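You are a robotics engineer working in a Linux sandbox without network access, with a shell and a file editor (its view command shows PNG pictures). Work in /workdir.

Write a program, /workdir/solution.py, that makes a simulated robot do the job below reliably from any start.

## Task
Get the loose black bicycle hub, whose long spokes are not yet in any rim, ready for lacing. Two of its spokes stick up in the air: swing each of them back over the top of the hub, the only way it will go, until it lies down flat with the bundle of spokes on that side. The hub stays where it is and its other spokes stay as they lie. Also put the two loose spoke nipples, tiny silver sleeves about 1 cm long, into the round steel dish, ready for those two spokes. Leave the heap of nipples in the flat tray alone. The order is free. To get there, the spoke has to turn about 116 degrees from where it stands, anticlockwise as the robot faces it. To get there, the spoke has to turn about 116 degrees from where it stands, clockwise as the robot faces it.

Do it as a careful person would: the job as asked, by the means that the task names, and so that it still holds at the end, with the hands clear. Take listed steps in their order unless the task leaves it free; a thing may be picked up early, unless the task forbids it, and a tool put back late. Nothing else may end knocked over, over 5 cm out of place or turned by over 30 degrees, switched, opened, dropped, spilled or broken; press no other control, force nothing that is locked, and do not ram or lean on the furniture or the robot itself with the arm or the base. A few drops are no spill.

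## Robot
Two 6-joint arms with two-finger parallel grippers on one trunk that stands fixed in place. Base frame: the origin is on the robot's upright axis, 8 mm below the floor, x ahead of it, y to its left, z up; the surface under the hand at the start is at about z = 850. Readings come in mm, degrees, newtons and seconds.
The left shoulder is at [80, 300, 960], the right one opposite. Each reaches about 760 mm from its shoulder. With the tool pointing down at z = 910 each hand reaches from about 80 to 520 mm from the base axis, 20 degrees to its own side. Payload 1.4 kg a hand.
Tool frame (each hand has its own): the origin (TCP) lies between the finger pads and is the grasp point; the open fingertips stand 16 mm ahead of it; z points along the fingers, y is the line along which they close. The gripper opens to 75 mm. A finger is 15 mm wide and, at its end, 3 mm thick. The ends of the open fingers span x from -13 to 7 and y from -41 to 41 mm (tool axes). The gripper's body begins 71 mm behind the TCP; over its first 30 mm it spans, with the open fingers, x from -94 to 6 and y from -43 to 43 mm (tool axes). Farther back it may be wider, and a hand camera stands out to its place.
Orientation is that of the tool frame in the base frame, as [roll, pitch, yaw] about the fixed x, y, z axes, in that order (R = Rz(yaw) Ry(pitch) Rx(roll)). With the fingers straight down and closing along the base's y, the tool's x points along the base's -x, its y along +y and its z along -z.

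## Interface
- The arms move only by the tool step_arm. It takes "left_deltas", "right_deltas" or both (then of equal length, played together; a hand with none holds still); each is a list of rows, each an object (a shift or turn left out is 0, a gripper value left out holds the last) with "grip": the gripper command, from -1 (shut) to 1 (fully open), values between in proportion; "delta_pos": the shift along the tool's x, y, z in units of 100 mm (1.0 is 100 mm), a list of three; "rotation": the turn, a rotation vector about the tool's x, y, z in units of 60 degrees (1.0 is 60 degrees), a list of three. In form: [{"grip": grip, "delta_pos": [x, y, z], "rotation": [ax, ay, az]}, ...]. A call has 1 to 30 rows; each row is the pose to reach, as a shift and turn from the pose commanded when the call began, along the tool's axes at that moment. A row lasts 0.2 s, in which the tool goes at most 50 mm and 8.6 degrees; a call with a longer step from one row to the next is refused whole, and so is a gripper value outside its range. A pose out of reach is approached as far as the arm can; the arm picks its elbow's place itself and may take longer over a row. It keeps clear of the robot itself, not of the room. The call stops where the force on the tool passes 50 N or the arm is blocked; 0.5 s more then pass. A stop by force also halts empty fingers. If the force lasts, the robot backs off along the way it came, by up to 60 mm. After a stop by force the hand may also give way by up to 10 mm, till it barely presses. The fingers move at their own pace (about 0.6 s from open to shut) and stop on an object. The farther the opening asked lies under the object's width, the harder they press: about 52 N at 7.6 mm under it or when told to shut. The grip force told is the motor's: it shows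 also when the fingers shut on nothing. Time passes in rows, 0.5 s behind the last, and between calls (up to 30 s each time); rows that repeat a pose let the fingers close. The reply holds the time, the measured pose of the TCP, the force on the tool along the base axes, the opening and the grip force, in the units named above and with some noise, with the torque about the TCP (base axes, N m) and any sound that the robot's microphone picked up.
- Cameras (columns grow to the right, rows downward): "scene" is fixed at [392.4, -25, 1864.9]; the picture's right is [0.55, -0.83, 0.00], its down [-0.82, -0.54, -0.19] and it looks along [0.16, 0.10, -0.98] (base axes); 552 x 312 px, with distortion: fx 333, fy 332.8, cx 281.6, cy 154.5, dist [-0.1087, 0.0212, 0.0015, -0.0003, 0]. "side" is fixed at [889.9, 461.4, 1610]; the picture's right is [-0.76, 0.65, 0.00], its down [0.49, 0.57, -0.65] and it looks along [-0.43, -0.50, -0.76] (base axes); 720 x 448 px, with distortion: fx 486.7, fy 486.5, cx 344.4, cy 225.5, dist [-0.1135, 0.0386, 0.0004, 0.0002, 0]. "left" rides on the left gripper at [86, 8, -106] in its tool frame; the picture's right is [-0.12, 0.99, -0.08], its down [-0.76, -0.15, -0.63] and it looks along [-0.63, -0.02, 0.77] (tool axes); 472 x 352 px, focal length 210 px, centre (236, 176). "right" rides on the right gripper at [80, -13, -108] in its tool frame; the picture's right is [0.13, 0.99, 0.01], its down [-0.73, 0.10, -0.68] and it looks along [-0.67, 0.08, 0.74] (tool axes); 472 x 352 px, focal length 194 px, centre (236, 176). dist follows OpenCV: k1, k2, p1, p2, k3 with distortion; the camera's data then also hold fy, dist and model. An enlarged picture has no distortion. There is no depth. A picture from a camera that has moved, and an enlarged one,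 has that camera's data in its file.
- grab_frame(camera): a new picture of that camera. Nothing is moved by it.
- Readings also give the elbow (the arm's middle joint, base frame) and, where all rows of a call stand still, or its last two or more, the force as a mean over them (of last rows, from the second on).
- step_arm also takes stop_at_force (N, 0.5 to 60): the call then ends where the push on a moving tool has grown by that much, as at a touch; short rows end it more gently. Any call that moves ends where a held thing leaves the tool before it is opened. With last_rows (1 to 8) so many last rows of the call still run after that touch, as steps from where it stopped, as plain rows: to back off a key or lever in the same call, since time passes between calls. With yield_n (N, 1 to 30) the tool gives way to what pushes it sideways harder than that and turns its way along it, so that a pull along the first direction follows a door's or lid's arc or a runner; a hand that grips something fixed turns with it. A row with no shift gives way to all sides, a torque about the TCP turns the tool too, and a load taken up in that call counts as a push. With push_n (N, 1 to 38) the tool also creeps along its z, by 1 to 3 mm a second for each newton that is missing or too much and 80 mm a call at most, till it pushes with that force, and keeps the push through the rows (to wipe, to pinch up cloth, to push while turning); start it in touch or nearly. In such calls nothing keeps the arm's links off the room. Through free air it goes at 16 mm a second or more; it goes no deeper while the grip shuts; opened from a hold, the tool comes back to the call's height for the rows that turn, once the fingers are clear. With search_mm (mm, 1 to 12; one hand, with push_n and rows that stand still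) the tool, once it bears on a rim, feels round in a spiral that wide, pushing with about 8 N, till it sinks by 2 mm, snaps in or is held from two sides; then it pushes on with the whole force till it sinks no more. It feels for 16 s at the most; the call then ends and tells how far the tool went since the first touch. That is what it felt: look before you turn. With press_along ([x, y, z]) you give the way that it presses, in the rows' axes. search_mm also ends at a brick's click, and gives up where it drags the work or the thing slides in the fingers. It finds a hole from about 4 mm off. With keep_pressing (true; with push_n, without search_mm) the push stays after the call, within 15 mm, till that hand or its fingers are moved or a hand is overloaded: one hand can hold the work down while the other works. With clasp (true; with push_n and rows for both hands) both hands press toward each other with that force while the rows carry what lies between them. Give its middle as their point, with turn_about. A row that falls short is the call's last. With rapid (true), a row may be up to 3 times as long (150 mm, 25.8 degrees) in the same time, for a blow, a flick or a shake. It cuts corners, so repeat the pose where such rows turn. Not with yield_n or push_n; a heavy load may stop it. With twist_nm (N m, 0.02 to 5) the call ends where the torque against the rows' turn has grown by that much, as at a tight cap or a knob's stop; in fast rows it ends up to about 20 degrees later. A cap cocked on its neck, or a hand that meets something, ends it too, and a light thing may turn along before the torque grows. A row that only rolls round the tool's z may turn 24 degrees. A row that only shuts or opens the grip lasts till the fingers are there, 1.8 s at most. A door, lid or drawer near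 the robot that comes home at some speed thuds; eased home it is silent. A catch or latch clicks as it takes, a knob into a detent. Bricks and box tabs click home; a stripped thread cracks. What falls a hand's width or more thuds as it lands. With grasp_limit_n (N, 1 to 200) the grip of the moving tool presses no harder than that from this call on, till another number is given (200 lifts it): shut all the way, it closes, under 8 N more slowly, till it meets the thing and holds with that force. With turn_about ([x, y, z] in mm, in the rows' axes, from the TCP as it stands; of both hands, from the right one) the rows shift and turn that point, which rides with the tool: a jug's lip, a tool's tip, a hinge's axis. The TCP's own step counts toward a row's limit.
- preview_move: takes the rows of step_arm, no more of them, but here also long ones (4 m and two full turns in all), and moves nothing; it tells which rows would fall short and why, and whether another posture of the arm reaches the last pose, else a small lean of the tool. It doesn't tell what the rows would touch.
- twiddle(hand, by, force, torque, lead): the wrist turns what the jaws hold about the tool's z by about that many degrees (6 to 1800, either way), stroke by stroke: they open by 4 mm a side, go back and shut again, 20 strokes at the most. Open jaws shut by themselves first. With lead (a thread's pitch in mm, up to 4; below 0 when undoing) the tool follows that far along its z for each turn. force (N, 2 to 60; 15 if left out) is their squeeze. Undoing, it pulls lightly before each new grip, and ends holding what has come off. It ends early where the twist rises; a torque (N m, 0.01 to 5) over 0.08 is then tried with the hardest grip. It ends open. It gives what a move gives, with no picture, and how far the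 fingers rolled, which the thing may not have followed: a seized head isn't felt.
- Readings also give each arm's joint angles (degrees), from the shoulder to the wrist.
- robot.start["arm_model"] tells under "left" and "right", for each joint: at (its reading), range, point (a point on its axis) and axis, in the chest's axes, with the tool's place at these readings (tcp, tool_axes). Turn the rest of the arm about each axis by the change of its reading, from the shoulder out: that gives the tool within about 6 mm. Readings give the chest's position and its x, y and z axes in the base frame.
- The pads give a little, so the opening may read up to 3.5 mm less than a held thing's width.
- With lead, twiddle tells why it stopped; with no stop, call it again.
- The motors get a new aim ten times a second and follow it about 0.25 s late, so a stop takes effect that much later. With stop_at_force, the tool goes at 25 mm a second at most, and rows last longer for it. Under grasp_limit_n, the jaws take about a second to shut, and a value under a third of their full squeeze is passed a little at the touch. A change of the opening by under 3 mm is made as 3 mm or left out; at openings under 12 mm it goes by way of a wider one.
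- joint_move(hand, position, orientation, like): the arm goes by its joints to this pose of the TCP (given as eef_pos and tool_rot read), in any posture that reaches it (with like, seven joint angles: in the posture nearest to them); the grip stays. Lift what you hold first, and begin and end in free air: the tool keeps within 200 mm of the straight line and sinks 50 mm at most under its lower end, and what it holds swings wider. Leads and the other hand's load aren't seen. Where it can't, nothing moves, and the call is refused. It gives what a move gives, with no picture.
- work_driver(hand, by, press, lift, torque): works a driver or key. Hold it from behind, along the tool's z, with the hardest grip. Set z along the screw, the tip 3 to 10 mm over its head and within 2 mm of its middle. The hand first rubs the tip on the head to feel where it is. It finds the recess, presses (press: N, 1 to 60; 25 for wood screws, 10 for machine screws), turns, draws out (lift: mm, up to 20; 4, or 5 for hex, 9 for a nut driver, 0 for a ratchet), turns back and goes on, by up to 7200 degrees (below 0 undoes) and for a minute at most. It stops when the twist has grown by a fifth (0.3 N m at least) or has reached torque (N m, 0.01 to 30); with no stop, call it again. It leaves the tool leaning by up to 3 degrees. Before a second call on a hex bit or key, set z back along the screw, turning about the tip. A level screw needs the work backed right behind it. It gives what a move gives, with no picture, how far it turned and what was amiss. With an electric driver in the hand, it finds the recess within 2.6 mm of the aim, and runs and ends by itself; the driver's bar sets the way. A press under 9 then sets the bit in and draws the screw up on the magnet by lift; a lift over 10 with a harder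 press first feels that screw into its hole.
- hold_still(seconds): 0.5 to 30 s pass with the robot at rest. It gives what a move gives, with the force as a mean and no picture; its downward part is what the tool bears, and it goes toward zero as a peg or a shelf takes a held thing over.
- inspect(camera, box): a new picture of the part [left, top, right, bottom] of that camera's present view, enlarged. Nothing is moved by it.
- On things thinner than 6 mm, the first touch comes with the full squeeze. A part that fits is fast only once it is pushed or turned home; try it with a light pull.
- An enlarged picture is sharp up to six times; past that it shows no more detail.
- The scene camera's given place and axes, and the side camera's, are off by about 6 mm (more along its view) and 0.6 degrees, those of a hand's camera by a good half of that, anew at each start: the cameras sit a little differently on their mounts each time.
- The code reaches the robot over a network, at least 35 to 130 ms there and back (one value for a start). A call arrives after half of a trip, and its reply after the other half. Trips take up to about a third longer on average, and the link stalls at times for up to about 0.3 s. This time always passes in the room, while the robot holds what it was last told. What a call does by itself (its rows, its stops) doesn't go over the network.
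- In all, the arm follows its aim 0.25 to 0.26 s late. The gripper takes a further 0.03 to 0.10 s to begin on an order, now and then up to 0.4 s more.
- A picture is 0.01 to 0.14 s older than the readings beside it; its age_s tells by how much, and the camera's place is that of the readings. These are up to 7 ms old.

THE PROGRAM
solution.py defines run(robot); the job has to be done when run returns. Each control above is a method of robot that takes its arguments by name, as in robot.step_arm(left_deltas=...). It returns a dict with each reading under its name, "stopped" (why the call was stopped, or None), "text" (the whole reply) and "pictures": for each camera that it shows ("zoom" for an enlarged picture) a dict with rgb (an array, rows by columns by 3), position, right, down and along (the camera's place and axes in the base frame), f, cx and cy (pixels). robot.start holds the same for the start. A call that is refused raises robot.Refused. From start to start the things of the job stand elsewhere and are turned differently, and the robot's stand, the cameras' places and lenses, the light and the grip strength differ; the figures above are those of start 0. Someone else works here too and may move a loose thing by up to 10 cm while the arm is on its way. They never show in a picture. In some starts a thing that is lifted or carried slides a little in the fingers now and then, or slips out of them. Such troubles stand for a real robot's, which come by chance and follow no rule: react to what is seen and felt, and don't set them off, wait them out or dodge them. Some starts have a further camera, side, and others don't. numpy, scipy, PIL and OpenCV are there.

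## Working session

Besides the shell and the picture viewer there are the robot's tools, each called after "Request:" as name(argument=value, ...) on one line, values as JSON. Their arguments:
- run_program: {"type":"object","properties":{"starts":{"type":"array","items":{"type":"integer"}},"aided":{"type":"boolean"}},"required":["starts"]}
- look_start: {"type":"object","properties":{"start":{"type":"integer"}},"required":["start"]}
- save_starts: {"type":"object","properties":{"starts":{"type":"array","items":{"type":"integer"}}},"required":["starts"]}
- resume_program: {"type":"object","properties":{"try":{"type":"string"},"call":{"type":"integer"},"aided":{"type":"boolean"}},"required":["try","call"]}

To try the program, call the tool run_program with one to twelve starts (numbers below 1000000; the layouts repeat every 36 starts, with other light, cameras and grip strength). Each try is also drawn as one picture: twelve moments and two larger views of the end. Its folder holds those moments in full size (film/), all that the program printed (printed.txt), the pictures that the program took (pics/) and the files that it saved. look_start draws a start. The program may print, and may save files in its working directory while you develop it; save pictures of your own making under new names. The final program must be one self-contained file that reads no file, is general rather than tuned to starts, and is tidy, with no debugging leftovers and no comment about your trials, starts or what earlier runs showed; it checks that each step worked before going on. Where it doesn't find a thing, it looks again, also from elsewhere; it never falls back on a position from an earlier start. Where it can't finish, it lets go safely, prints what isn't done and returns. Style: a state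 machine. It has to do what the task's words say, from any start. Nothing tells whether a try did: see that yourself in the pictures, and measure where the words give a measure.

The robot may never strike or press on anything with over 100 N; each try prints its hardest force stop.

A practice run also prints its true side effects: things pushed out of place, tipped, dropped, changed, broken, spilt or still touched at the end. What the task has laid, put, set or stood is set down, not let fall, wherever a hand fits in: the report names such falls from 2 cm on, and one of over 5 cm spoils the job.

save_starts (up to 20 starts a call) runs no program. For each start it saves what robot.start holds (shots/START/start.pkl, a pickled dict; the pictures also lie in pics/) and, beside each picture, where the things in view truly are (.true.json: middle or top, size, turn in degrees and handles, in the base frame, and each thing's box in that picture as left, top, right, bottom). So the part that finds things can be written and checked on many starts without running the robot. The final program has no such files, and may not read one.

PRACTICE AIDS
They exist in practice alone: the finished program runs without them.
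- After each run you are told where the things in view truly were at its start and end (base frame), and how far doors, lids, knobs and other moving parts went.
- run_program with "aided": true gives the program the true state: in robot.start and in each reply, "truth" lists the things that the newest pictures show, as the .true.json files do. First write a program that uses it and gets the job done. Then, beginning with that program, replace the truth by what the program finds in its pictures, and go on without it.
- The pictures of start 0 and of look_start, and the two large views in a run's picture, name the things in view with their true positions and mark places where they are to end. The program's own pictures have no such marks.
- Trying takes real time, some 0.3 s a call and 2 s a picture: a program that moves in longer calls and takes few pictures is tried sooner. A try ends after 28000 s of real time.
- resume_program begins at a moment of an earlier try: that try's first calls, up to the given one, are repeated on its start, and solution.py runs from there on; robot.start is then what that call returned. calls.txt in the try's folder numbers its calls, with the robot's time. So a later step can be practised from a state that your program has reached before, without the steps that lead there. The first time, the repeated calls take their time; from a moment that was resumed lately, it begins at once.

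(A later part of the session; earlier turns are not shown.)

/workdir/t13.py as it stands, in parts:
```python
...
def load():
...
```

```bash
cd /workdir && cat src/30_mount.py src/35_dish.py src/37_nipple.py src/50_kin.py
```

```text
# ---------------------------------------------------------------- finding the fingers

def mount_shift(view, tool, gap):
    """How far a hand camera sits from its stated place (tool axes), judged by the outline of the open fingers.

    Also returns how clearly the outline shows, from 0 to 1.
    """
    z, back, front, thick = np.transpose(FINGER_SECTIONS[:4])
    edge = np.r_[np.c_[front, gap / 2 + thick, z][::-1], [[front[0], gap / 2, z[0]]], np.c_[back, 0 * z + gap / 2, z]]
    lines = np.concatenate([np.stack([e[:-1], e[1:]], 1) for e in (edge, edge[::-1] * [1, -1, 1])])
    zoom = view.px_per_mm(tool[:3, 3])
    run = unit(np.diff(view.project(apply(tool, lines)), axis=1))
    outward = np.repeat(run[:, 0, ::-1] * [-1, 1], 8, axis=0)
    points = along_lines(lines, np.linspace(0.06, 0.94, 8))
    light = np.log(view.rgb.max(-1) + 10.0)
    shift, scores = np.zeros(3), np.zeros(1)
    for step, count in ((2.0, 8), (0.6, 5), (0.2, 5)):
        trials = shift + step * box_corners(*[range(-count, count + 1)] * 3)
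        pixels = view.project(apply(tool, points - trials[:, None]))
        soft, reach = blur(light, max(0.6, 0.4 * step * zoom)), outward * max(0.7, 0.6 * step) * zoom
        scores = np.tanh(1.5 * (sample(soft, pixels + reach) - sample(soft, pixels - reach))).mean(-1)
        shift = trials[scores.argmax()]
    return shift, scores.max()



# ---------------------------------------------------------------- finding the dish

DISH_SIZE = np.array([76.5, 43.5])  # nominal radius and height
NEW_DISH_DOUBT, KNOWN_DISH_DOUBT = np.array([[0.5, 5.0, 3.0], [5.0, 1.0, 0.7]])  # about its level, radius and height
FLOOR_RADIUS, FLOOR_HEIGHT = 0.85, 0.34  # as shares of the rim's
RIM_BEAD = 2.5
GOOD_DISH, GOOD_KNOWN_DISH = 0.29, 0.2


class Dish:
    def __init__(self, centre, radius, height):
        self.centre, self.radius, self.height = centre, radius, height  # the centre is on the bench

    @property
    def floor(self):
        return self.centre + FLOOR_HEIGHT * self.height * UP

    def outline(self, margin):
        return np.vstack([circle(self.centre + z * UP, self.radius + margin) for z in (0, self.height)])

    def beyond_rim(self, points):
        return np.linalg.norm((points - self.centre)[..., :2], axis=-1) - self.radius


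def find_dish(view, places, size, doubt):
    """The likeliest dish near these places on the bench, and how clearly the edges of its rim and floor gleam."""
    view = view.from_above(np.r_[places - [130, 130, 0], places + [130, 130, 0]], 2.0)
    light = np.log(view.rgb.mean(-1) + 15.0)
    detail = blur(light, 0.6) - blur(light, 1.5)
    sharp = np.dstack([grain_of(detail, 0.008), np.tanh(detail / 0.04)]) * cv2.erode(view.free, disc(9))[..., None]
    soft, ring = blur(sharp, 1.5), circle(np.zeros(3), 1.0, 60)

    def scores(dishes, marks):
        centre, radius, height = dishes[:, None, :3], dishes[:, None, 3:4], dishes[:, None, 4:]
        rim = centre + radius * ring + height * UP
        floor = centre + FLOOR_RADIUS * radius * ring + FLOOR_HEIGHT * height * UP
        entry = floor + (view.origin - floor) * (rim - floor)[..., 2:] / (view.origin - floor)[..., 2:] - centre
        inside = np.linalg.norm(entry[..., :2], axis=-1) < radius[..., 0] - 2
        shown = inside | (dot(entry, ring) > radius[..., 0] + 2)
        pixels = view.project(np.stack([rim, floor]))
        fit = agreement(marks[..., :2], pixels, np.roll(pixels, 1, -2) - np.roll(pixels, -1, -2))
        gleam = sample(marks[..., 2], pixels)
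        oddness = ((dishes[:, 2:] - [places[0, 2], *size]) / doubt) ** 2
        return ((fit[0] + gleam[0] + fit[1] * shown + gleam[1] * inside).sum(-1) / (2.0 + shown + inside).sum(-1)
                - 0.01 * oddness.sum(-1))

    groups = [np.c_[places, np.tile(size + [more * doubt[1], 0], (len(places), 1))] for more in (-1, 0, 1)]
    dishes, rough = np.vstack(groups), np.concatenate([scores(group, soft) for group in groups])
    rng, fits = np.random.default_rng(0), []
    for _ in range(8):
        dish = dishes[rough.argmax()]
        rough[np.linalg.norm(dishes - dish, axis=1) < 10] = -9
        for spread in (1.5, 1.0, 0.8, 0.5, 0.3, 0.15):
            trials = dish + rng.normal(size=(400, 5)) * spread * [3, 3, *(0.6 * doubt)]
            dish = trials[np.argsort(-scores(trials, soft if spread >= 1 else sharp))[:5]].mean(0)
        fits.append(dish)
    clarity = scores(np.array(fits), sharp)
    x, y, _, radius, height = fits[clarity.argmax()]
    P('dish', view.camera, '%.2f' % clarity.max(), fits[clarity.argmax()] - [0, 0, places[0, 2], 0, 0])  # DEV
    return Dish(np.array([x, y, places[0, 2]]), radius, height), clarity.max()



# ---------------------------------------------------------------- finding the nipples

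NIPPLE_RADIUS = 2.8
NIPPLE_SIZE = np.array([12.5, 5.5])
SEARCH_LIKENESS = (0.3, 0.08, 0.08)  # how like a nipple a thing has to look, in one search after another
DISH_LIKENESS = 0.01  # in the dish, a nipple runs together with its mirror image


class Nipple:
    def __init__(self, position, heading, likeness, sight):
        self.position, self.heading, self.likeness = position, heading, likeness  # the position is under its middle
        self.sight = sight  # the way that the camera looked at it

    def at_level(self, height):
        """Its position if what it lies on is at this height."""
        return self.position + self.sight * (height - self.position[2]) / self.sight[2]

    def opening(self, heading):
        """How wide fingers that close along this heading open to come down on both sides of it."""
        return 22 + 9 * abs(cos(heading - self.heading))


def find_nipples(view, area, least_likeness):
    """The nipples on the level patch that these points span, the likeliest first.

    They are small, oblong and far sharper than what they lie on.
    """
    mm = np.clip(1.6 / view.px_per_mm(area.mean(0)), 0.22, 0.4)
    view = view.from_above(area + NIPPLE_RADIUS * UP, mm)
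    light = np.log(view.rgb.mean(-1) + 15.0)
    sharpness = np.sqrt(blur((blur(light, 0.8) - blur(light, 1.6)) ** 2, 1.5))
    hidden = cv2.erode(view.free, disc(7), borderValue=0) == 0
    _, labels = cv2.connectedComponents(
        cv2.morphologyEx(np.uint8(sharpness > 0.026), cv2.MORPH_CLOSE, disc(2 / mm)) | hidden)
    nipples = []
    for label, box in enumerate(find_objects(labels), 1):
        patch = labels[box] == label
        if not 40 < patch.sum() * mm ** 2 < 250 or hidden[box][patch].any():
            continue
        points = view.on_level(np.argwhere(patch)[:, ::-1] + [box[1].start, box[0].start],
                               area[0, 2] + NIPPLE_RADIUS)
        spreads, axes = np.linalg.eigh(np.cov(points[:, :2].T))
        misfit = (np.sqrt(13 * spreads[::-1]) - 5 * mm - NIPPLE_SIZE) / [4.0, 3.0]
        likeness = np.exp(-0.5 * misfit @ misfit) * ramp(np.percentile(sharpness[box][patch], 90), 0.03, 0.06)
        if likeness > least_likeness / 3: P('patch', view.camera, points.mean(0), np.sqrt(13 * spreads[::-1]), '%.3f %.2f' % (np.percentile(sharpness[box][patch], 90), likeness))  # DEV
        if likeness > least_likeness:
            middle = points.mean(0)
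            nipples.append(Nipple(middle - NIPPLE_RADIUS * UP, heading_of(axes[:, 1]), likeness, middle - view.origin))
    return sorted(nipples, key=lambda nipple: -nipple.likeness)

# ---------------------------------------------------------------- the arms

WIDEST_GAP = 75.0
PLINTH = np.array([[0.0, 0.0, 828.0], [180.0, 435.0, 35.0]])  # middle and half sizes of the plate under the arms
MAST = np.array([[-30.0, 0.0, 860.0], [-30.0, 0.0, 1900.0]])
ROWS_PER_CALL = 21  # keeps each call under half a turn
GENTLE = 14.0  # the length of a row in close work
STRAIGHTEST_ELBOW = 12.0
JOINT_LAG = np.array([0.2, 0.6, 0.4, 0.25, 0.3, 0.3])  # first guess at what friction holds back
JOINT_DOUBT = np.array([0.7, 0.8, 1.0, 2.5, 2.5, 2.5])  # how far a joint may be from its reading
JOINT_RESOLUTION = np.array([0.05, 0.05, 0.06, 0.1, 0.12, 0.3])


def tool_axes(forward, closing):
    """The tool's rotation with its fingers along `forward`, closing as nearly as may be along `closing`."""
    z = unit(forward)
    x = unit(np.cross(closing, z))
    return np.stack(np.broadcast_arrays(x, np.cross(z, x), z), -1)


def pointing(heading, dip):
    """The direction with this heading that points `dip` below the level."""
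    return level(heading) * cos(dip)[..., None] - UP * sin(dip)[..., None]


class Linkage:
    """An arm in closed form: a turntable, three parallel hinges, a sideways hinge and a roll."""

    def __init__(self, model, chest):
        used = np.linalg.norm(model["axis"], axis=1) > 0.5
        points = apply(chest, model["point"])[used]
        axes = np.array(model["axis"])[used] @ chest[:3, :3].T
        home = chest @ pose_of(np.transpose(model["tool_axes"]), model["tcp"])
        knuckle = points[5] + axes[5] * dot(points[4] - points[5], axes[5])
        self.foot = np.r_[points[0, :2], points[1, 2]]
        self.lengths = np.linalg.norm(np.diff([self.foot, *points[1:4], knuckle], axis=0), axis=1)
        self.knuckle = apply(inverse(home), knuckle)
        joints = self.joints(home)
        own_axes = [step_between(self.pose(joints), self.pose(joints + step))[:3] for step in np.eye(6)]
        travel = np.array(model["range"])[used] - np.array(model["at"])[used, None]
        self.limits = np.sort(joints[:, None] + np.sign(dot(axes, np.array(own_axes)))[:, None] * travel)
        self.limits[2, 0] = STRAIGHTEST_ELBOW

    def joints(self, pose):
        """The joint angles for a tool pose or many. Out of reach, the elbow bends below zero."""
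        offset, upper, fore, link = self.lengths
        x, z = pose[..., :3, 0], pose[..., :3, 2]
        knuckle = pose[..., :3, :3] @ self.knuckle + pose[..., :3, 3]
        heading = atan2(knuckle[..., 1] - self.foot[1], knuckle[..., 0] - self.foot[0])
        out, across = level(heading), level(heading + 90)
        hinge = unit(np.cross(across, z))
        along = np.cross(hinge, across)
        span = knuckle - link * along - self.foot - offset * out
        stretch = (dot(span, span) - upper ** 2 - fore ** 2) / (2 * upper * fore)
        bend = np.degrees(np.arccos(np.clip(stretch, -1, 1)) - np.maximum(stretch - 1, 0))
        lift = atan2(dot(span, out), span[..., 2]) - atan2(fore * sin(bend), upper + fore * cos(bend))
        pitch = 90 + atan2(-along[..., 2], dot(along, out))
        return np.stack([heading, lift, bend, pitch - lift - bend, atan2(dot(z, across), dot(z, along)),
                         atan2(dot(np.cross(hinge, x), z), dot(hinge, x))], -1)

    def skeleton(self, joints):
        """Where the elbow, the wrist and the knuckle are, and the tool's axes."""
        offset, upper, fore, link = self.lengths
        heading, lift, bend, pitch, swing, roll = np.moveaxis(np.asarray(joints, float), -1, 0)
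        along, across = pointing(heading, lift + bend + pitch - 90), level(heading + 90)
        elbow = self.foot + offset * level(heading) + upper * pointing(heading, lift - 90)
        wrist = elbow + fore * pointing(heading, lift + bend - 90)
        hinge = np.cross(across, along)
        z = cos(swing)[..., None] * along + sin(swing)[..., None] * across
        x = cos(roll)[..., None] * hinge + sin(roll)[..., None] * np.cross(z, hinge)
        return (elbow, wrist, wrist + link * along), np.stack([x, np.cross(z, x), z], -1)

    def pose(self, joints):
        (_, _, knuckle), axes = self.skeleton(joints)
        return pose_of(axes, knuckle - axes @ self.knuckle)

    def margin(self, joints):
        """How many degrees are left to the nearest joint limit."""
        return np.minimum(joints - self.limits[:, 0], self.limits[:, 1] - joints).min(-1)


class Setback(Exception):
    """A step did not work as planned."""


class Arm:
    """One arm. Its methods take and give true poses, which differ from the readings by `errors`."""

    def __init__(self, rig, name):
        self.rig, self.name = rig, name
        start = rig.robot.start
        self.linkage = Linkage(start["arm_model"][name],
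                               pose_of(np.transpose(start["chest axes"]), start["chest position"]))
        self.side = np.sign(self.linkage.foot[1])
        self.errors = np.zeros(9)  # offsets of the six joints, and a shift of the whole arm
        self.mount = np.zeros(3)  # offset of the hand camera along the tool's axes
        self.command = self.home = self.reading
        self.lag = np.outer([-1, 1], JOINT_LAG)  # command minus reading, after a joint went down or up

    @property
    def reading(self):
        readings = self.rig.readings
        return pose_of(Rotation.from_euler("xyz", readings[self.name + "_tool_rot"], degrees=True).as_matrix(),
                       readings[self.name + "_eef_pos"])

    @property
    def pose(self):
        return self.corrected(self.reading, self.errors)

    @property
    def gap(self):
        return self.rig.readings[self.name + "_finger_gap"]

    @property
    def chain(self):
        """Where the elbow, the wrist, the knuckle and the palm are."""
        return [*self.linkage.skeleton(self.linkage.joints(self.pose))[0], apply(self.pose, [0, 0, -70])]

    @property
    def lowest(self):
        """The height of the lowest corner of the fingertips."""
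        return apply(self.pose, box_corners((-5, 5), (-self.gap / 2 - 2, self.gap / 2 + 2), (TIP,)))[:, 2].min()

    def corrected(self, reading, errors):
        return shifted(self.linkage.pose(self.linkage.joints(reading) + errors[:6]), errors[6:])

    def joints_for(self, pose):
        """What the joints read when the tool is truly at this pose."""
        return self.linkage.joints(shifted(pose, -self.errors[6:])) - self.errors[:6]

    def margin(self, pose):
        return self.linkage.margin(self.joints_for(pose))

    def follow(self, poses, gap=None, stride=40.0):
        """Go through the poses at up to `stride` a row, leading each joint by what its friction holds back.

        `gap` is the opening for the whole way, or one for each pose.
        """
        poses = np.reshape(poses, (-1, 4, 4))
        if self.margin(poses)[-1] < 0:
            raise Setback(f"the {self.name} hand cannot reach its goal")
        at, command = self.linkage.joints(np.array([self.reading, self.command]))
        lead, ways, rows = command - at, np.zeros(6), []
        for goal, opening in zip(self.joints_for(poses), np.broadcast_to(gap, len(poses))):
            moves = np.abs(goal - at) > JOINT_RESOLUTION
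            ways = np.where(moves, np.sign(goal - at), ways)
            lead = np.select([ways < 0, ways > 0], self.lag, lead)
            goal = np.where(moves, goal, at)
            count = self._rows_between(at, goal, stride)
            for joints in np.linspace(at, goal, count + 1)[1:] + lead:
                joints = np.clip(joints, *(self.linkage.limits + [0.7, -0.7]).T)
                parts = np.linspace(command, joints, self._rows_between(command, joints, stride + 6) + 1)[1:]
                rows += [(pose, opening) for pose in self.linkage.pose(parts)]
                command = joints
            at = goal
        self._play(rows)
        lead = np.clip(command - self.linkage.joints(self.reading), -2.5, 2.5)
        self.lag = np.where([ways < 0, ways > 0], (lead + self.lag) / 2, self.lag)

    def _rows_between(self, start, end, stride):
        poses = self.linkage.pose(np.linspace(start, end, 5))
        steps = 4 * np.array([step_between(a, b) for a, b in zip(poses, poses[1:])])
        return max(1, int(np.ceil((np.linalg.norm(steps.reshape(-1, 2, 3), axis=-1) / [8.0, stride]).max())))

    def _play(self, rows, **options):
        for first in range(0, len(rows), ROWS_PER_CALL):
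            batch, deltas = rows[first:first + ROWS_PER_CALL], []
            for pose, opening in batch:
                step = inverse(self.command) @ pose
                deltas.append({"delta_pos": (step[:3, 3] / 100).tolist(),
                               "rotation": (rotvec(step[:3, :3]) / 60).tolist()})
                if opening is not None:
                    deltas[-1]["grip"] = float(2 * opening / WIDEST_GAP - 1)
            reply = self.rig.call("step_arm", **{self.name + "_deltas": deltas}, **options)
            self.command = batch[-1][0]
            if reply["stopped"] or "out of reach" in reply["text"]:
                self._rebase()
                raise Setback(f"the {self.name} hand stopped short: {reply['stopped'] or 'out of reach'}")

    def _rebase(self):
        """After a stop the commanded pose is unknown, so command the pose that the arm is in."""
        self.command, self.lag = self.reading, np.outer([-1, 1], JOINT_LAG)
        with suppress(Setback):
            self.rig.call("joint_move", hand=self.name, position=list(self.rig.readings[self.name + "_eef_pos"]),
                          orientation=list(self.rig.readings[self.name + "_tool_rot"]))

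    def settle(self, pose, tolerance):
        """Go gently to a pose nearby and take up what friction leaves short."""
        for _ in range(5):
            self.follow(pose, stride=GENTLE / 2)
            if np.linalg.norm(self.pose[:3, 3] - pose[:3, 3]) < tolerance:
                break

    def slide(self, shift):
        """Go gently straight by a shift, or as far that way as the joints allow."""
        poses = shifted(self.pose, np.linspace(0, shift, 2 + int(np.linalg.norm(shift) / GENTLE))[1:])
        poses = poses[np.cumprod(self.margin(poses) > 0) > 0]
        if len(poses):
            self.follow(poses, stride=GENTLE)

    def touch_down(self, pose, doubt):
        """Sink toward a pose whose height is in doubt, in small steps, until the fingertips rest on something."""
        for height in (doubt + 8, doubt):
            self.follow(shifted(pose, height * UP), stride=GENTLE / 2)
        heights = []
        for height in np.arange(doubt - 2.5, -doubt - 14, -2.5):
            goal, lag = shifted(pose, height * UP), self.lag
            self.follow(goal, stride=2.0)
            heights.append(self.pose[2, 3])
            P('  step', height, step_between(goal, self.pose)[3:], self.rig.readings[self.name + '_ft_force'][2])  # DEV
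            if heights[-1] > goal[2, 3] + 1:
                self.lag = lag  # it may be more than friction that holds the hand back
            if heights[-1] > goal[2, 3] + 6 and len(heights) > 3 and heights[-4] - heights[-1] < 1:
                return
        raise Setback(f"the {self.name} hand felt nothing under it")

    def grip(self, gap, **options):
        self._play([(self.command, gap)] * 6, **options)
```

```bash
cd /workdir && cat src/60_rig.py src/70_plan.py; cat devlog.py noside.py
```

```text
# ---------------------------------------------------------------- the robot and what it knows

class Rig:
    """The robot with its latest readings, its arms and its cameras."""

    def __init__(self, robot):
        self.robot = robot
        self.readings = dict(robot.start)
        self.arms = {name: Arm(self, name) for name in ("left", "right")}
        self.lenses = {name: View(name, picture) for name, picture in robot.start["pictures"].items()}
        self.fixed = [name for name in self.lenses if name not in self.arms]
        self.stated = {name: lens.pose if name in self.fixed else inverse(self.arms[name].reading) @ lens.pose
                       for name, lens in self.lenses.items()}
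        self.surveyed = {name: self.stated[name] for name in self.fixed}

    def call(self, control, **arguments):
        try:
            reply = getattr(self.robot, control)(**arguments)
        except self.robot.Refused as refusal:
            raise Setback(f"{control} was refused: {refusal}") from refusal
        self.readings.update(reply)
        return reply

    def on_hand(self, arm):
        """The pose of an arm's camera in its tool frame."""
        return shifted(self.stated[arm.name], arm.mount)

    def camera_pose(self, camera):
        if camera in self.fixed:
            return self.surveyed[camera]
        return self.arms[camera].pose @ self.on_hand(self.arms[camera])

    def view(self, camera, picture):
        view = View(camera, picture)
        view.pose = self.camera_pose(camera)
        cube = box_corners(*[(-1, 1)] * 3)
        view.hide(PLINTH[0] + PLINTH[1] * cube)
        for arm in self.arms.values():
            for part in gripper_parts(arm.gap):
                view.hide(apply(arm.pose, part))
            if arm.name != camera:
                for link in itertools.pairwise([arm.linkage.foot, *arm.chain, self.camera_pose(arm.name)[:3, 3]]):
                    view.hide(np.vstack([end + 35 * cube for end in link]))
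        return view

    def look(self, camera, points=None):
        """A new picture: the whole one, or an enlarged part that holds these points."""
        if points is None:
            return self.view(camera, self.call("grab_frame", camera=camera)["pictures"][camera])
        lens = self.lenses[camera]
        pixels = np.clip(lens.pixels(apply(inverse(self.camera_pose(camera)), points)), 0, lens.size)
        size = lens.size * np.clip((np.ptp(pixels, axis=0) / lens.size).max(), 1 / 6, 1)
        low = np.clip((pixels.min(0) + pixels.max(0) - size) / 2, 0, lens.size - size)
        box = [int(round(edge)) for edge in (*low, *(low + size))]
        return self.view(camera, self.call("inspect", camera=camera, box=box)["pictures"]["zoom"])


# A camera, its pose in the hub's frame, its arm's reading if it has one, and which of the hub's places it saw.
Sighting = namedtuple("Sighting", "camera seat reading place")


class Hub:
    """The hub's pose and scale, worked out from all sightings together with the errors of arms and cameras."""

    def __init__(self, rig):
        self.rig = rig
        self.pose, self.scale = None, 1.0
        self.raised = {spoke: (spoke.stop, spoke.splay) for spoke in SPOKES}  # angle and splay
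        self.places = []  # x, y and heading for each place that the hub has lain at
        self.sightings = []
        self.vouched = 0  # how many of them came before a fixed camera last saw the hub in its place

    @property
    def bench(self):
        return self.pose[2, 3] - AXLE_HEIGHT * self.scale

    @property
    def heading(self):
        return heading_of(self.pose[:, 0])

    def points(self, nominal):
        return apply(self.pose, self.scale * np.asarray(nominal, float))

    def bench_in_front(self, spacing):
        """A grid over the bare bench on the robot's side of the hub's cloth, from its middle outward."""
        places = grid_round(np.array([-200.0, 0.0, -AXLE_HEIGHT]), 330, spacing)
        return self.points(places[(places[:, 0] < CLOTH_EDGE) & (places[:, 0] > BENCH_EDGE)])

    def lines(self):
        return np.array([*BUNDLES, *([spoke.head, spoke.point(*stance)] for spoke, stance in self.raised.items())])

    def placing(self, view):
        placing = inverse(view.pose) @ self.pose
        return pose_of(placing[:3, :3], placing[:3, 3] / self.scale)

    def times_seen_by(self, camera):
        return sum(camera == sighting.camera for sighting in self.sightings)

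    def match(self, view, good=GOOD_MATCH):
        """The hub's placing in a picture, looked for near its known place and then all over; None if not found."""
        if self.pose is None:
            matcher = HubMatcher(view, np.linalg.norm(view.origin - WORKSPACE.mean(0)), self.lines())
        else:
            rng, expected = np.random.default_rng(0), self.placing(view)
            matcher = HubMatcher(view, np.linalg.norm(expected[:3, 3]), self.lines())
            guesses = pose_of(turn(rng.normal(0, 3, (3000, 3))), rng.normal(0, 12, (3000, 3))) @ expected
            placing, score = matcher.best(guesses, expected)
            P('track', view.camera, '%.2f' % score)  # DEV
            if score > good:
                return placing
        placing, score = matcher.best(matcher.guesses_anywhere())
        P('search', view.camera, '%.2f' % score)  # DEV
        return placing if score > good else None

    def _shift(self, view, placing):
        """How far across the line of sight the hub shows from where it is expected."""
        marks = [[0, -200, 0], [0, 200, 0]]
        shifts = view.pixels(apply(placing, marks)) - view.pixels(apply(self.placing(view), marks))
        P('shift %.1f' % (np.linalg.norm(shifts, axis=1).mean() / view.px_per_mm(self.pose[:3, 3])), view.camera)  # DEV
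        return np.linalg.norm(shifts, axis=1).mean() / view.px_per_mm(self.pose[:3, 3])

    def add(self, view, placing):
        """Take in a sighting, and tell whether it shows that the hub was moved."""
        arm, seat = self.rig.arms.get(view.camera), inverse(placing)
        moved = self.times_seen_by(view.camera) > (2 if arm else 0) and self._shift(view, placing) > (30 if arm else 8)
        if moved or not self.places:
            del self.sightings[self.vouched:]
            self.pose = view.pose @ pose_of(placing[:3, :3], placing[:3, 3] * self.scale)
            self.places.append([*self.pose[:2, 3], self.heading])
        place = len(self.places) - 1
        if not any(old.camera == view.camera and old.place == place and np.linalg.norm((old.seat - seat)[:, 3]) < 50
                   for old in self.sightings):
            self.sightings.append(Sighting(view.camera, seat, arm and arm.reading, place))
            self._solve()
        if not arm:
            self.vouched = len(self.sightings)
        P('hub', moved, self.pose[:3, 3], '%.1f %.3f' % (self.heading, self.scale), arm and arm.errors)  # DEV
        return moved

    def _solve(self):
        rig = self.rig

        def unpack(x):
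            poses = [pose_of(turn(heading * UP), [a, b, x[0]]) for a, b, heading in x[20:].reshape(-1, 3)]
            cameras = [poses[place] @ pose_of(seat[:3, :3], seat[:3, 3] * x[1] / 100)
                       for _, seat, _, place in self.sightings]
            return dict(zip(rig.arms, x[2:20].reshape(2, 9))), poses, cameras

        def misfit(x):
            errors, _, cameras = unpack(x)
            terms = [[(x[1] - 97) / 8]]
            for name, arm in rig.arms.items():
                terms += [errors[name][:6] / JOINT_DOUBT, (arm.corrected(arm.home, errors[name]) - arm.home)[:3, 3] / 3]
            for (camera, _, reading, _), pose in zip(self.sightings, cameras):
                if reading is None:
                    terms.append(step_between(rig.stated[camera], pose) / np.repeat([0.35, 5.0], 3))
                else:
                    arm = rig.arms[camera]
                    terms.append(step_between(arm.corrected(reading, errors[camera]), pose @ inverse(rig.on_hand(arm)))
                                 / np.repeat([0.6, 3.0], 3))
            return np.concatenate(terms)

        x = least_squares(misfit, np.r_[self.pose[2, 3], 100 * self.scale,
                                        np.ravel([arm.errors for arm in rig.arms.values()]), np.ravel(self.places)],
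                          loss="soft_l1", f_scale=1.5, ftol=1e-5).x
        errors, poses, cameras = unpack(x)
        self.pose, self.scale, self.places = poses[-1], x[1] / 100, x[20:].reshape(-1, 3).tolist()
        for name, arm in rig.arms.items():
            arm.errors = errors[name]
        for (camera, _, reading, _), pose in zip(self.sightings, cameras):
            if reading is None:
                rig.surveyed[camera] = pose


# ---------------------------------------------------------------- planning

SAFE_DISTANCE = 35.0
LEAST_MARGIN, GOOD_MARGIN = 2.0, 15.0  # to a joint's limit
CLUTTER_HEIGHT = 50.0  # what lies about on the bench may be moved at any time, so routes stay above it
CAGE_DEPTH, LEAST_CAGE_DEPTH = 22.0, 13.0  # how far behind the fingertips the spoke rides
OPEN_CAGE, NARROW_CAGE = 56.0, 13.0
LAYING_REACH = 235.0
LOOKING_GAP, RELEASE_GAP = 46.0, 22.0
PINCHES = ((0, 0), (180, 0), (90, 4), (-90, 4))  # how the fingers may close to a nipple's axis, and at what cost
RIM_CLEARANCE = 18.0
LOW_WORK = ("bench", "clutter")  # what a hand that works down on the bench need not keep clear of


def hand_outline(gap, camera):
    """Spheres (x, y, z, radius) along the edges of the fingers and round the palm, the camera and its boom."""
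    z = np.array([16, 8, 0, -10, -20, -30, -40, -46, -52, -66, -85])
    levels, *profile = np.transpose(FINGER_SECTIONS)
    back, front, thick = (np.interp(-z, -levels, values) for values in profile)
    fingers = [np.c_[x, side * np.minimum(gap / 2 + thick, 60), z, 0 * z]
               for x in (back, (back + front) / 2, front) for side in (-1, 1)]
    boom = np.c_[np.linspace([-44, 0, -110], apply(camera, [0, 0, -12]), 6), [38, 8, 8, 8, 8, 22]]
    return np.vstack(fingers + [boom])


def downward(heading, tilt, lean):
    """The axes of a tool that points down and closes along a heading, tilted forward and leaning sideways."""
    tilt, lean = np.clip(tilt, -22, 30), np.clip(lean, -15, 15)[..., None]
    return tool_axes(pointing(heading - 90, 90 - tilt) * cos(lean) + level(heading) * sin(lean), level(heading))


def distance_to_line(points, start, end):
    share = np.clip(dot(points - start, end - start) / dot(end - start, end - start), 0, 1)
    return np.linalg.norm(points - start - share[..., None] * (end - start), axis=-1)


class Planner:
    """Chooses poses and routes that the arms reach and that keep clear of everything known."""

    def __init__(self, rig, hub):
        self.rig, self.hub = rig, hub
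        self.dish = None
        self.stored = []  # where the nipples in the dish lie, from its centre
        self.arms = list(rig.arms.values())  # those that count as being in the way
        self.rng = np.random.default_rng(0)

    @contextmanager
    def one_arm_only(self):
        arms, self.arms = self.arms, []
        try:
            yield
        finally:
            self.arms = arms

    def _distances(self, arm, points):
        """How far the points are from each thing."""
        hub, dish = self.hub, self.dish
        yield "plinth", np.linalg.norm(np.maximum(np.abs(points - PLINTH[0]) - PLINTH[1], 0), axis=-1)
        yield "mast", distance_to_line(points, *MAST) - 40
        for foot in (either.linkage.foot for either in self.rig.arms.values()):
            yield "shoulder", distance_to_line(points, foot - 100 * UP, foot + 50 * UP) - 52
        for other in self.arms:
            if other is not arm:
                for link, radius in zip(itertools.pairwise(other.chain), (55, 80, 110)):
                    yield "arm", distance_to_line(points, *link) - radius
        if hub.pose is None:
            yield "unknown", points[..., 2] - WORKSPACE[1, 2]
            return
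        yield "bench", points[..., 2] - hub.bench
        yield "clutter", points[..., 2] - hub.bench - CLUTTER_HEIGHT
        x, y, z = np.moveaxis(apply(inverse(hub.pose), points) / hub.scale, -1, 0)
        out = ramp(np.abs(y), HOLE_RADIUS, SPOKE_LENGTH)
        yield "bundles", hub.scale * np.max([z - FLANGE_RADIUS + 55 * out, np.abs(y) - SPOKE_LENGTH - HOLE_RADIUS,
                                             0.9 * (np.abs(x) - 40 - 125 * out)], axis=0)
        yield "axle", distance_to_line(points, *hub.points([[-80, 0, 0], [80, 0, 0]])) - 11
        for spoke, stance in hub.raised.items():
            yield spoke, distance_to_line(points, *hub.points([spoke.head, spoke.point(*stance)]))
        if dish:
            own = points - dish.centre
            section = np.stack([np.hypot(own[..., 0], own[..., 1]), own[..., 2]], -1)
            wall = np.array([[FLOOR_RADIUS * dish.radius, 0], [dish.radius, dish.height]])
            yield "dish", distance_to_line(section, *wall) - RIM_BEAD
            for place in self.stored:
                yield "nipple", np.linalg.norm(own - place, axis=-1) - 7

    def _nearest(self, arm, points, ignoring):
        return np.min([distance for name, distance in self._distances(arm, points) if name not in ignoring], axis=0)

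    def clearance(self, arm, poses, gap, ignoring=()):
        """How far the arm stays from everything, for each of these tool poses."""
        flat, hand = poses.reshape(-1, 4, 4), hand_outline(gap, self.rig.on_hand(arm))
        elbow, wrist, knuckle = arm.linkage.skeleton(arm.linkage.joints(flat))[0]
        links = np.stack([knuckle, *np.linspace(wrist, elbow, 4)], 1)
        points, radii = np.hstack([apply(flat, hand[:, :3]), links]), np.r_[hand[:, 3], 55, 45, 40, 40, 45]
        return (self._nearest(arm, points, ignoring) - radii).min(-1).reshape(poses.shape[:-2])

    def choose(self, arm, build, wish, leeway, room, least_room=0.5):
        """Settings as near the wish as keep the poses built from them in reach and clear of things.

        `room` tells what share of the wanted clearance poses have. Returns the poses and what speaks
        against them, which is infinite if they are not safe.
        """
        def judge(changes):
            poses = build(*(wish + changes * leeway).T[..., None])
            margin, share = arm.margin(poses), room(poses)
            strain = np.maximum(GOOD_MARGIN - margin, 0) / 3 + 6 * np.maximum(LEAST_MARGIN + 1 - margin, 0)
            faults = np.c_[changes, strain, 16 * np.maximum(1 - share, 0)]
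            return faults, poses, (margin > LEAST_MARGIN).all(-1) & (share > least_room).all(-1)

        def slopes(change):
            faults = judge(change + 0.02 * np.eye(len(wish) + 1, len(wish)))[0]
            return (faults[:-1] - faults[-1]).T / 0.02

        samples = self.rng.normal(size=(150, len(wish))) * np.linspace(0, 3, 150)[:, None]
        fits = [least_squares(lambda change: judge(change[None])[0][0], start, slopes, ftol=0.003, max_nfev=25)
                for start in samples[np.argsort(np.linalg.norm(judge(samples)[0], axis=1))[:3]]]
        faults, poses, safe = (result[0] for result in judge(min(fits, key=lambda fit: fit.cost).x[None]))
        return poses, faults @ faults if safe else np.inf

    def route(self, arm, goal, gap):
        """A curve through the joint angles from here to the goal, as direct as safety allows."""
        start, end = arm.linkage.joints(np.array([arm.pose, goal]))
        share = np.linspace(0, 1, int(np.clip(np.abs((end - start) * [3, 3, 2, 1.5, 1, 1]).max() / 6, 5, 40)))[:, None]
        for spread in np.linspace(0, 70, 300):
            detour = spread * self.rng.normal(size=6)
            poses = arm.linkage.pose(start + share * (end - start) + 2 * share * (1 - share) * detour)
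            margin, clearance = arm.margin(poses), self.clearance(arm, poses, gap)
            gone = np.r_[0, np.linalg.norm(np.diff(poses[:, :3, 3], axis=0), axis=1).cumsum()]
            needed = np.minimum(clearance[0] + 0.2 * gone, clearance[-1] + 0.2 * (gone[-1] - gone)) - 3
            if (clearance > np.minimum(needed, SAFE_DISTANCE)).all() and margin.min() >= min(2, *margin[[0, -1]]):
                return poses[1:]
        raise Setback(f"the {arm.name} hand has no safe route")

    def rest(self, arm):
        """A pose high up and out of the way."""
        def build(heading, lift):
            return arm.linkage.pose(np.stack(np.broadcast_arrays(heading, lift, 95, 75, 0, 0), -1))

        return self.choose(arm, build, [25 * arm.side, -30], [20, 8],
                           lambda poses: self.clearance(arm, poses, WIDEST_GAP, ("shoulder",)) / (3 * SAFE_DISTANCE))

    def lookout(self, arm, target, distance, heading, dip, roll=0.0):
        """A pose whose camera sees the target past the fingers, as nearly as may be in the wished way."""
        def build(distance, heading, dip, roll):
            sight = pointing(heading, dip)
            axes = tool_axes(sight, level(heading + 90)) @ turn(roll * UP)[:, None] @ turn([0, 18, 0])
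            return pose_of(axes, target - distance[..., None] * sight - axes @ self.rig.on_hand(arm)[:3, 3])

        return self.choose(arm, build, [distance, heading, dip, roll], [25, 12, 6, 20],
                           lambda poses: self.clearance(arm, poses, OPEN_CAGE) / (2 * SAFE_DISTANCE))

    def sweep(self, arm, spoke):
        """The poses that carry a spoke over the hub, loosely between the fingers.

        The spoke can also tip along the axle. So until it is well past upright, the fingers keep their
        place on it, and slant as little as the arm allows toward the side it would slip off to.
        """
        first, first_splay = self.hub.raised[spoke]

        def build(reach, depth, first_angle, last_angle, *leans):
            first_angle = np.clip(first_angle, first - 3.5, first + 3.5)
            angle = first_angle + (last_angle - first_angle) * np.linspace(0, 1, 24)
            rising, sinking = ramp(angle, first_angle, 12), ramp(angle, 40, last_angle)
            depth = np.clip(depth + CAGE_DEPTH * rising, LEAST_CAGE_DEPTH, CAGE_DEPTH)[..., None]
            slant, tilt = (a + (b - a) * rising + (c - b) * sinking for a, b, c in (leans[:3], leans[3:]))
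            tilt = np.clip(tilt, -20, 35)[..., None]
            reach = np.minimum(reach + (LAYING_REACH - reach) * ramp(angle, 20, 65), LAYING_REACH)
            splay = first_splay + (-1.5 - first_splay) * ramp(rising, 0.1, 0.7)
            along = spoke.direction(angle, splay)
            across = (spoke.direction(angle, splay + 90) * cos(slant)[..., None]
                      + spoke.direction(angle + 90, 0.0) * sin(slant)[..., None])
            axes = self.hub.pose[:3, :3] @ tool_axes(across * cos(tilt) + along * sin(tilt), np.cross(along, across))
            caged = self.hub.points(spoke.point(angle, splay, reach))
            return pose_of(axes, caged + 6 * axes[..., 0] + (depth - TIP) * axes[..., 2])

        def room(poses):
            return self.clearance(arm, poses, NARROW_CAGE, (spoke, "clutter")) / np.r_[[20] * 22, 15, 10]

        return self.choose(arm, build, [220, CAGE_DEPTH, first, 87, 5, 0, 32, 0, 0, 8],
                           [40, 2.5, 1.5, 2, 9, 8, 6, 15, 15, 15], room)

    def sweep_strain(self, arm, spoke):
        """How badly an arm suits a spoke, supposing that the other one makes room."""
        with self.one_arm_only():
            poses, cost = self.sweep(arm, spoke)
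        return cost, -arm.margin(poses).min()

    def _descent(self, axes, place):
        """Poses from above the dish's rim straight down to where a nipple at this place is between the fingertips."""
        toward_lower_corner = np.clip(-6 * axes[..., 2:, 0], -2.5, 2.5) * axes[..., 0]
        position = place + toward_lower_corner + NIPPLE_RADIUS * UP - (TIP - NIPPLE_RADIUS) * axes[..., 2]
        rise = self.dish.centre[2] + self.dish.height + RIM_CLEARANCE - place[..., 2:]
        return pose_of(axes, position + np.linspace(1, 0, 4)[:, None] * rise * UP)

    def _outlook(self, arm, poses, place):
        """What share of the wanted room a look at a place has: past the dish's rim, past all else and in the picture."""
        cameras = poses @ self.rig.on_hand(arm)
        sights = cameras[:, None, :3, 3] - place
        past_rim = self.dish.beyond_rim(place + sights * self.dish.height / sights[..., 2:]) - RIM_BEAD
        past_rest = self._nearest(arm, place + sights * np.linspace(0.1, 0.6, 15)[:, None], (*LOW_WORK, "dish")).min(-1)
        row = self.rig.lenses[arm.name].pixels(apply(inverse(cameras), [place]))[..., 1]
        return np.c_[past_rim / 10, past_rest / 10, (row - 15) / 25]

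    def pinch(self, arm, nipple):
        """A pose from which the camera sees a nipple, and the descent to it, closing along it or else across it."""
        def build(heading, tilt, lean, ahead, more_heading, more_tilt):
            above = self._descent(downward(heading + more_heading, tilt + more_tilt, lean),
                                  nipple.position + ahead[..., None] * level(heading - 90))
            return np.hstack([above[:, :1], self._descent(downward(heading, tilt, lean), nipple.position)])

        def room(poses):
            return np.c_[self.clearance(arm, poses[:, :1], LOOKING_GAP, LOW_WORK) / 12,
                         self.clearance(arm, poses[:, 1:], nipple.opening(wished), LOW_WORK) / 12,
                         self._outlook(arm, poses[:, 0], nipple.position)]

        plans = []
        for turned, reluctance in PINCHES:
            wished = nipple.heading + turned
            poses, cost = self.choose(arm, build, [wished, 0, 0, 0, 0, 0], [4, 8, 2, 22, 18, 5], room, least_room=0.1)
            plans.append((poses, cost + reluctance + (wrap(wished - heading_of(arm.pose[:, 1])) / 120) ** 2))
        return min(plans, key=lambda plan: plan[1])

    def deposit(self, arm, start):
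        """The descent to a free spot on the dish's floor, on the side that the hand comes from."""
        dish = self.dish

        def build(x, y, heading, tilt, lean):
            offset = np.stack([x, y, 0 * x], -1)
            offset /= np.maximum(1, np.linalg.norm(offset, axis=-1, keepdims=True) / (0.55 * dish.radius))
            return self._descent(downward(heading, tilt, lean), dish.floor + offset)

        spot = 0.3 * dish.radius * unit((start[:3, 3] - dish.centre)[:2])
        return self.choose(arm, build, [*spot, heading_of(start[:, 1]), 0, 0], [8, 8, 25, 8, 3],
                           lambda poses: self.clearance(arm, poses, RELEASE_GAP, LOW_WORK) / 16)

    def fetch(self, arm, nipple):
        """The pinch, counting against it also what speaks against this arm's way on into the dish."""
        poses, cost = self.pinch(arm, nipple)
        return poses, cost + self.deposit(arm, poses[1])[1]

import pickle
class Log:
    def __init__(s,robot):
        s.r=robot; s.log=[('start',{},robot.start)]; s.start=robot.start; s.Refused=robot.Refused
    def __getattr__(s,n):
        def f(**k):
            r=getattr(s.r,n)(**k); s.log.append((n,k,r)); return r
        return f
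    def save(s): pickle.dump(s.log,open('log.pkl','wb'))
np.set_printoptions(precision=1,suppress=True,linewidth=220)
def P(*a):
    with open('out.txt','a') as f: print(*a,file=f)
VIEWS = []
_look = Rig.look
def _logged_look(s, camera, points=None):
    import inspect
    v = _look(s, camera, points); VIEWS.append((len(s.robot.log) - 1, inspect.stack()[1].function, v.pose.copy(), v.free.copy(), JOB[0].hub.pose, JOB[0].hub.scale, JOB[0].planner.dish and dict(JOB[0].planner.dish.__dict__))); return v
Rig.look = _logged_look
JOB = []
_run = Job.run
def _logged_run(s):
    JOB[:] = [s]; VIEWS.clear()
    try: _run(s)
    finally: pickle.dump(VIEWS, open('views.pkl', 'wb'))
Job.run = _logged_run

_init = Log.__init__
def _noside(s, robot):
    _init(s, robot); s.start = dict(robot.start); s.start['pictures'] = {k: v for k, v in robot.start['pictures'].items() if k != 'side'}
Log.__init__ = _noside
```

```bash
cd /workdir; cat lg.sh; for s in 137 89 13 15 16 18; do echo "== $s"; grep -E "SETBACK|^touch|^gap|^floor" runs/016_start$s/out.txt | cut -c1-150; done
```

```text
#!/bin/bash
# lg.sh RUN START [pattern to start from]
grep -v '^  step\|^track\|^shift\|^hub\|STATE choose\|None$' runs/$1_start$2/out.txt | sed 's/array//; s/  */ /g' | cut -c1-100 | awk "/${3:-STATE find_nipple}/{f=1} f"
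== 137
touch 2.1 True [ 0.8 -2.2] 20 blind [2.3 0.7]
gap 12.7 15.8
gap 12.7 16.1
gap 12.7 16.0
gap 12.7 15.7
floor 2.9
gap 12.7 15.8
touch -0.1 False [ 0.8 -0.5] -2 blind [ 0.8 -0.5]
gap 12.7 13.7
gap 12.7 13.2
gap 12.7 13.5
floor -0.4
gap 12.7 13.5
== 89
touch -6.7 False [-0.1  0.2] 7 blind [-0.1  0.2]
gap 11.2 20.0
gap 11.2 19.5
gap 11.2 20.1
floor 0.3
gap 11.2 19.9
touch 1.5 True [ 0.7 -2.6] 11 blind [ 0.2 -0.9]
gap 11.0 20.7
gap 11.2 20.3
gap 11.2 21.3
floor -1.2
gap 11.2 21.4
== 13
touch 4.3 True [ 6.  -2.8] 16 blind [ 3.6 -2.3]
touch 4.9 True [ 1.4 -1.8] 9 blind [ 0.4 -1.7]
gap 11.0 21.6
gap 11.0 21.7
gap 11.0 21.5
floor 0.0
gap 11.0 21.5
touch 1.7 True [ 1.2 -2.2] 18 blind [0.9 0.1]
gap 11.0 20.5
gap 11.0 21.6
gap 11.0 21.7
floor 0.7
gap 11.0 20.6
== 15
touch -4.7 True [-2.6 -0.5] 4 blind [-3.8  0.7]
touch -5.0 True [0.6 0.6] 8 blind [-0.4  1.6]
gap 12.7 15.9
gap 12.7 15.6
gap 12.7 16.1
floor -0.4
gap 12.7 15.7
touch -0.9 True [-1.2 -1.3] 85 blind [-1.3 -1.7]
gap 5.9 16.4
gap 5.9 16.7
gap 5.9 16.9
floor 0.2
gap 5.9 16.9
== 16
touch -0.6 True [-0.4 -0.5] 9 blind [-0.2  0.5]
gap 12.2 19.4
gap 12.2 20.1
gap 11.9 19.9
floor 1.5
gap 11.9 20.1
touch 3.0 True [2.1 0.8] 4 blind [2.6 0.3]
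touch 3.2 True [0.8 0.4] 4 blind [0.8 0.3]
gap 12.2 17.2
gap 12.2 16.7
gap 12.2 17.3
floor -1.2
gap 12.2 17.3
== 18
touch 2.4 True [ 2.7 -1.7] 18 blind [1.3 0.3]
touch 2.1 True [-0.1  1.1] 14 blind [-1.2  1.7]
gap 10.9 26.2
gap 10.9 26.6
gap 10.9 26.4
floor 1.3
gap 10.9 25.9
touch 5.5 True [ 3.6 -3.1] 24 blind [ 3.6 -1.6]
touch 5.5 True [ 0.7 -0.9] 26 blind [0.3 0.6]
gap 11.2 10.1
gap 10.9 10.1
gap 10.9 10.5
floor 2.6
gap 11.2 10.8
```

```bash
cd /workdir && ./lg.sh 016 137 'STATE find_nipple' | cut -c1-200 | head -120
```

```text
STATE find_nipple 130 call 65
patch scene [ 392. -160. 835.5] [16.1 6. ] 0.086 0.82
STATE approach_nipple 130 call 74
go left 0.0 [ 275.1 400.3 1083. ] h115 [-40. 0.]
go right 1.6 [ 392. -160. 911.1] h82 [-0. -0.]
dish right 0.09 [444.8 85.5 -1.5 76.9 44.6]
dish right 0.18 [442.6 84.5 0. 74.9 44.9]
dish scene 0.51 [325.8 103.3 0.1 77.1 44.3]
patch right [ 389.2 -160.3 835.5] [15. 7.9] 0.089 0.97
STATE straddle_nipple 151 call 82
patch right [ 389.3 -163.3 837.6] [15. 7.9] 0.102 0.86
touch 2.1 True [ 0.8 -2.2] 20 blind [2.3 0.7]
STATE lift_nipple 168 call 95
gap 12.7 15.8
gap 12.7 16.1
STATE carry_nipple 173 call 98
go right 1.7 [327.5 79. 910.7] h85 [-8.3 2. ]
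gap 12.7 16.0
dish right 0.36 [315.7 106. 0.2 77.2 44.2]
go right 1.6 [320.2 82.5 910.6] h89 [-8.3 1.7]
gap 12.7 15.7
dish right 0.40 [314.2 107.3 0.4 77.5 44. ]
STATE set_nipple_down 179 call 102
floor 2.9
gap 12.7 15.8
patch right [321.5 83. 853.3] [14.5 12.6] 0.127 0.14
STATE find_nipple 196 call 115
patch scene [425. 91.7 835.5] [15.6 7.2] 0.088 0.96
STATE approach_nipple 196 call 126
go right 0.0 [ 275. -400.3 1083.1] h65 [-40. 0.]
go left 3.0 [424.4 91.8 910.6] h84 [-1.6 -0. ]
dish left 0.22 [320.6 106.2 -5.1 77.3 43.7]
STATE find_nipple 218 call 132
go left 0.0 [ 275.1 400.3 1083. ] h115 [-40. 0.]
patch scene [424.9 91.9 835.5] [15.7 6.7] 0.092 0.92
go left 11.2 [ 303.7 19.3 1058.7] h5 [-10.4 17.7]
go left 4.3 [ 282.5 -21.7 1066.8] h111 [-12.1 -17.3]
go left 4.0 [ 355.3 59.5 1064.4] h-24 [-11.9 16.5]
STATE count_nipples 255 call 211
go left 4.4 [ 286. 123.8 1021.5] h53 [-9.9 -0.1]
dish left 0.52 [317.6 109.8 -0.4 77.3 43.7]
patch left [328. 86.4 850.3] [16.3 8.2] 0.116 0.88
go left 1.2 [ 266. 105.6 1030.6] h109 [-12.1 -7.4]
dish left 0.71 [320.8 107.9 -4.3 76.9 43.5]
patch left [325.1 85.3 850.3] [15.8 11.1] 0.145 0.47
go left 1.2 [ 292.5 158.5 1029.1] h-2 [-12. 7.2]
dish left 0.70 [320.5 105.6 -3.3 76.6 43.3]
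patch left [327.8 84.4 850.2] [19.4 8.3] 0.141 0.45
STATE find_nipple 267 call 220
patch scene [424.9 91.9 835.5] [15.8 6.7] 0.093 0.92
STATE approach_nipple 267 call 229
go left 6.1 [445.7 90.5 910. ] h98 [-2.7 -0.5]
dish left 0.17 [322.2 108.7 -5. 76.3 43.2]
dish left 0.16 [ 518.1 -109.6 0. 75.2 45.7]
dish scene 0.20 [326.4 101.8 1.3 76.8 43.5]
dish scene 0.18 [329.1 101.8 0. 75.3 44.7]
patch left [420.3 95.8 835.5] [16.1 7.8] 0.110 0.91
go left 11.0 [447.1 92.3 910. ] h117 [-0.9 -0.7]
dish left 0.24 [320.5 107.6 -2.7 76.4 43.3]
patch left [420.2 95.2 835.5] [16.4 7.6] 0.101 0.89
STATE straddle_nipple 286 call 239
touch -0.1 False [ 0.8 -0.5] -2 blind [ 0.8 -0.5]
STATE lift_nipple 304 call 253
gap 12.7 13.7
gap 12.7 13.2
STATE carry_nipple 309 call 256
go left 3.6 [340.8 119.7 909.9] h75 [-4.7 0. ]
gap 12.7 13.5
dish left 0.26 [319.2 109.5 -4.5 76.2 43.1]
STATE set_nipple_down 312 call 258
floor -0.4
gap 12.7 13.5
patch left [342. 120.4 849.7] [15.5 9.2] 0.113 0.64
STATE count_nipples 326 call 271
go left 4.3 [ 283.1 125.1 1021.1] h50 [-9.7 1.6]
dish left 0.50 [316.4 109. 1.2 76.6 43.2]
patch left [341.9 121.1 850.2] [15.4 8.9] 0.124 0.88
patch left [326.8 84.6 850.2] [16.4 8.1] 0.110 0.88
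STATE finish 328 call 274
go left 0.0 [ 275.1 400.3 1083. ] h115 [-40. 0.]
```

```bash
cd /workdir && cat show.py; python3 - <<'E'
import pickle
V=pickle.load(open('runs/016_start137/views.pkl','rb'))
for v in V:
    if 125<v[0]<134 or 228<v[0]<256: print(v[0],v[1])
E
```

```text
from dev import *
ims=[]
for a in sys.argv[2:]:
    run,ids=a.split(':'); L=pickle.load(open(glob.glob('runs/'+run.replace('_','_start'))[0]+'/log.pkl','rb'))
    for i in eval('['+ids+']'):
        n,k,r=L[i]
        for c,p in r.get('pictures',{}).items():
            im=cv2.resize(np.uint8(p['rgb']),(354,264),interpolation=cv2.INTER_AREA); cv2.putText(im,f"{run} {i} {k.get('camera')}",(3,14),0,.5,(255,255,0)); ims.append(im)
mont(ims,int(sys.argv[1]),'v/a.png')
130 sight_dish
131 nipple_near
132 scan_bench
133 scan_bench
231 sight_dish
232 sight_dish
233 sight_dish
234 sight_dish
235 nipple_near
237 sight_dish
238 nipple_near
252 nipple_near
254 lift_nipple
```

```bash
cd /workdir && python3 show.py 3 016_137:130,131,235,238,252,254
```

```text
(no output)
```

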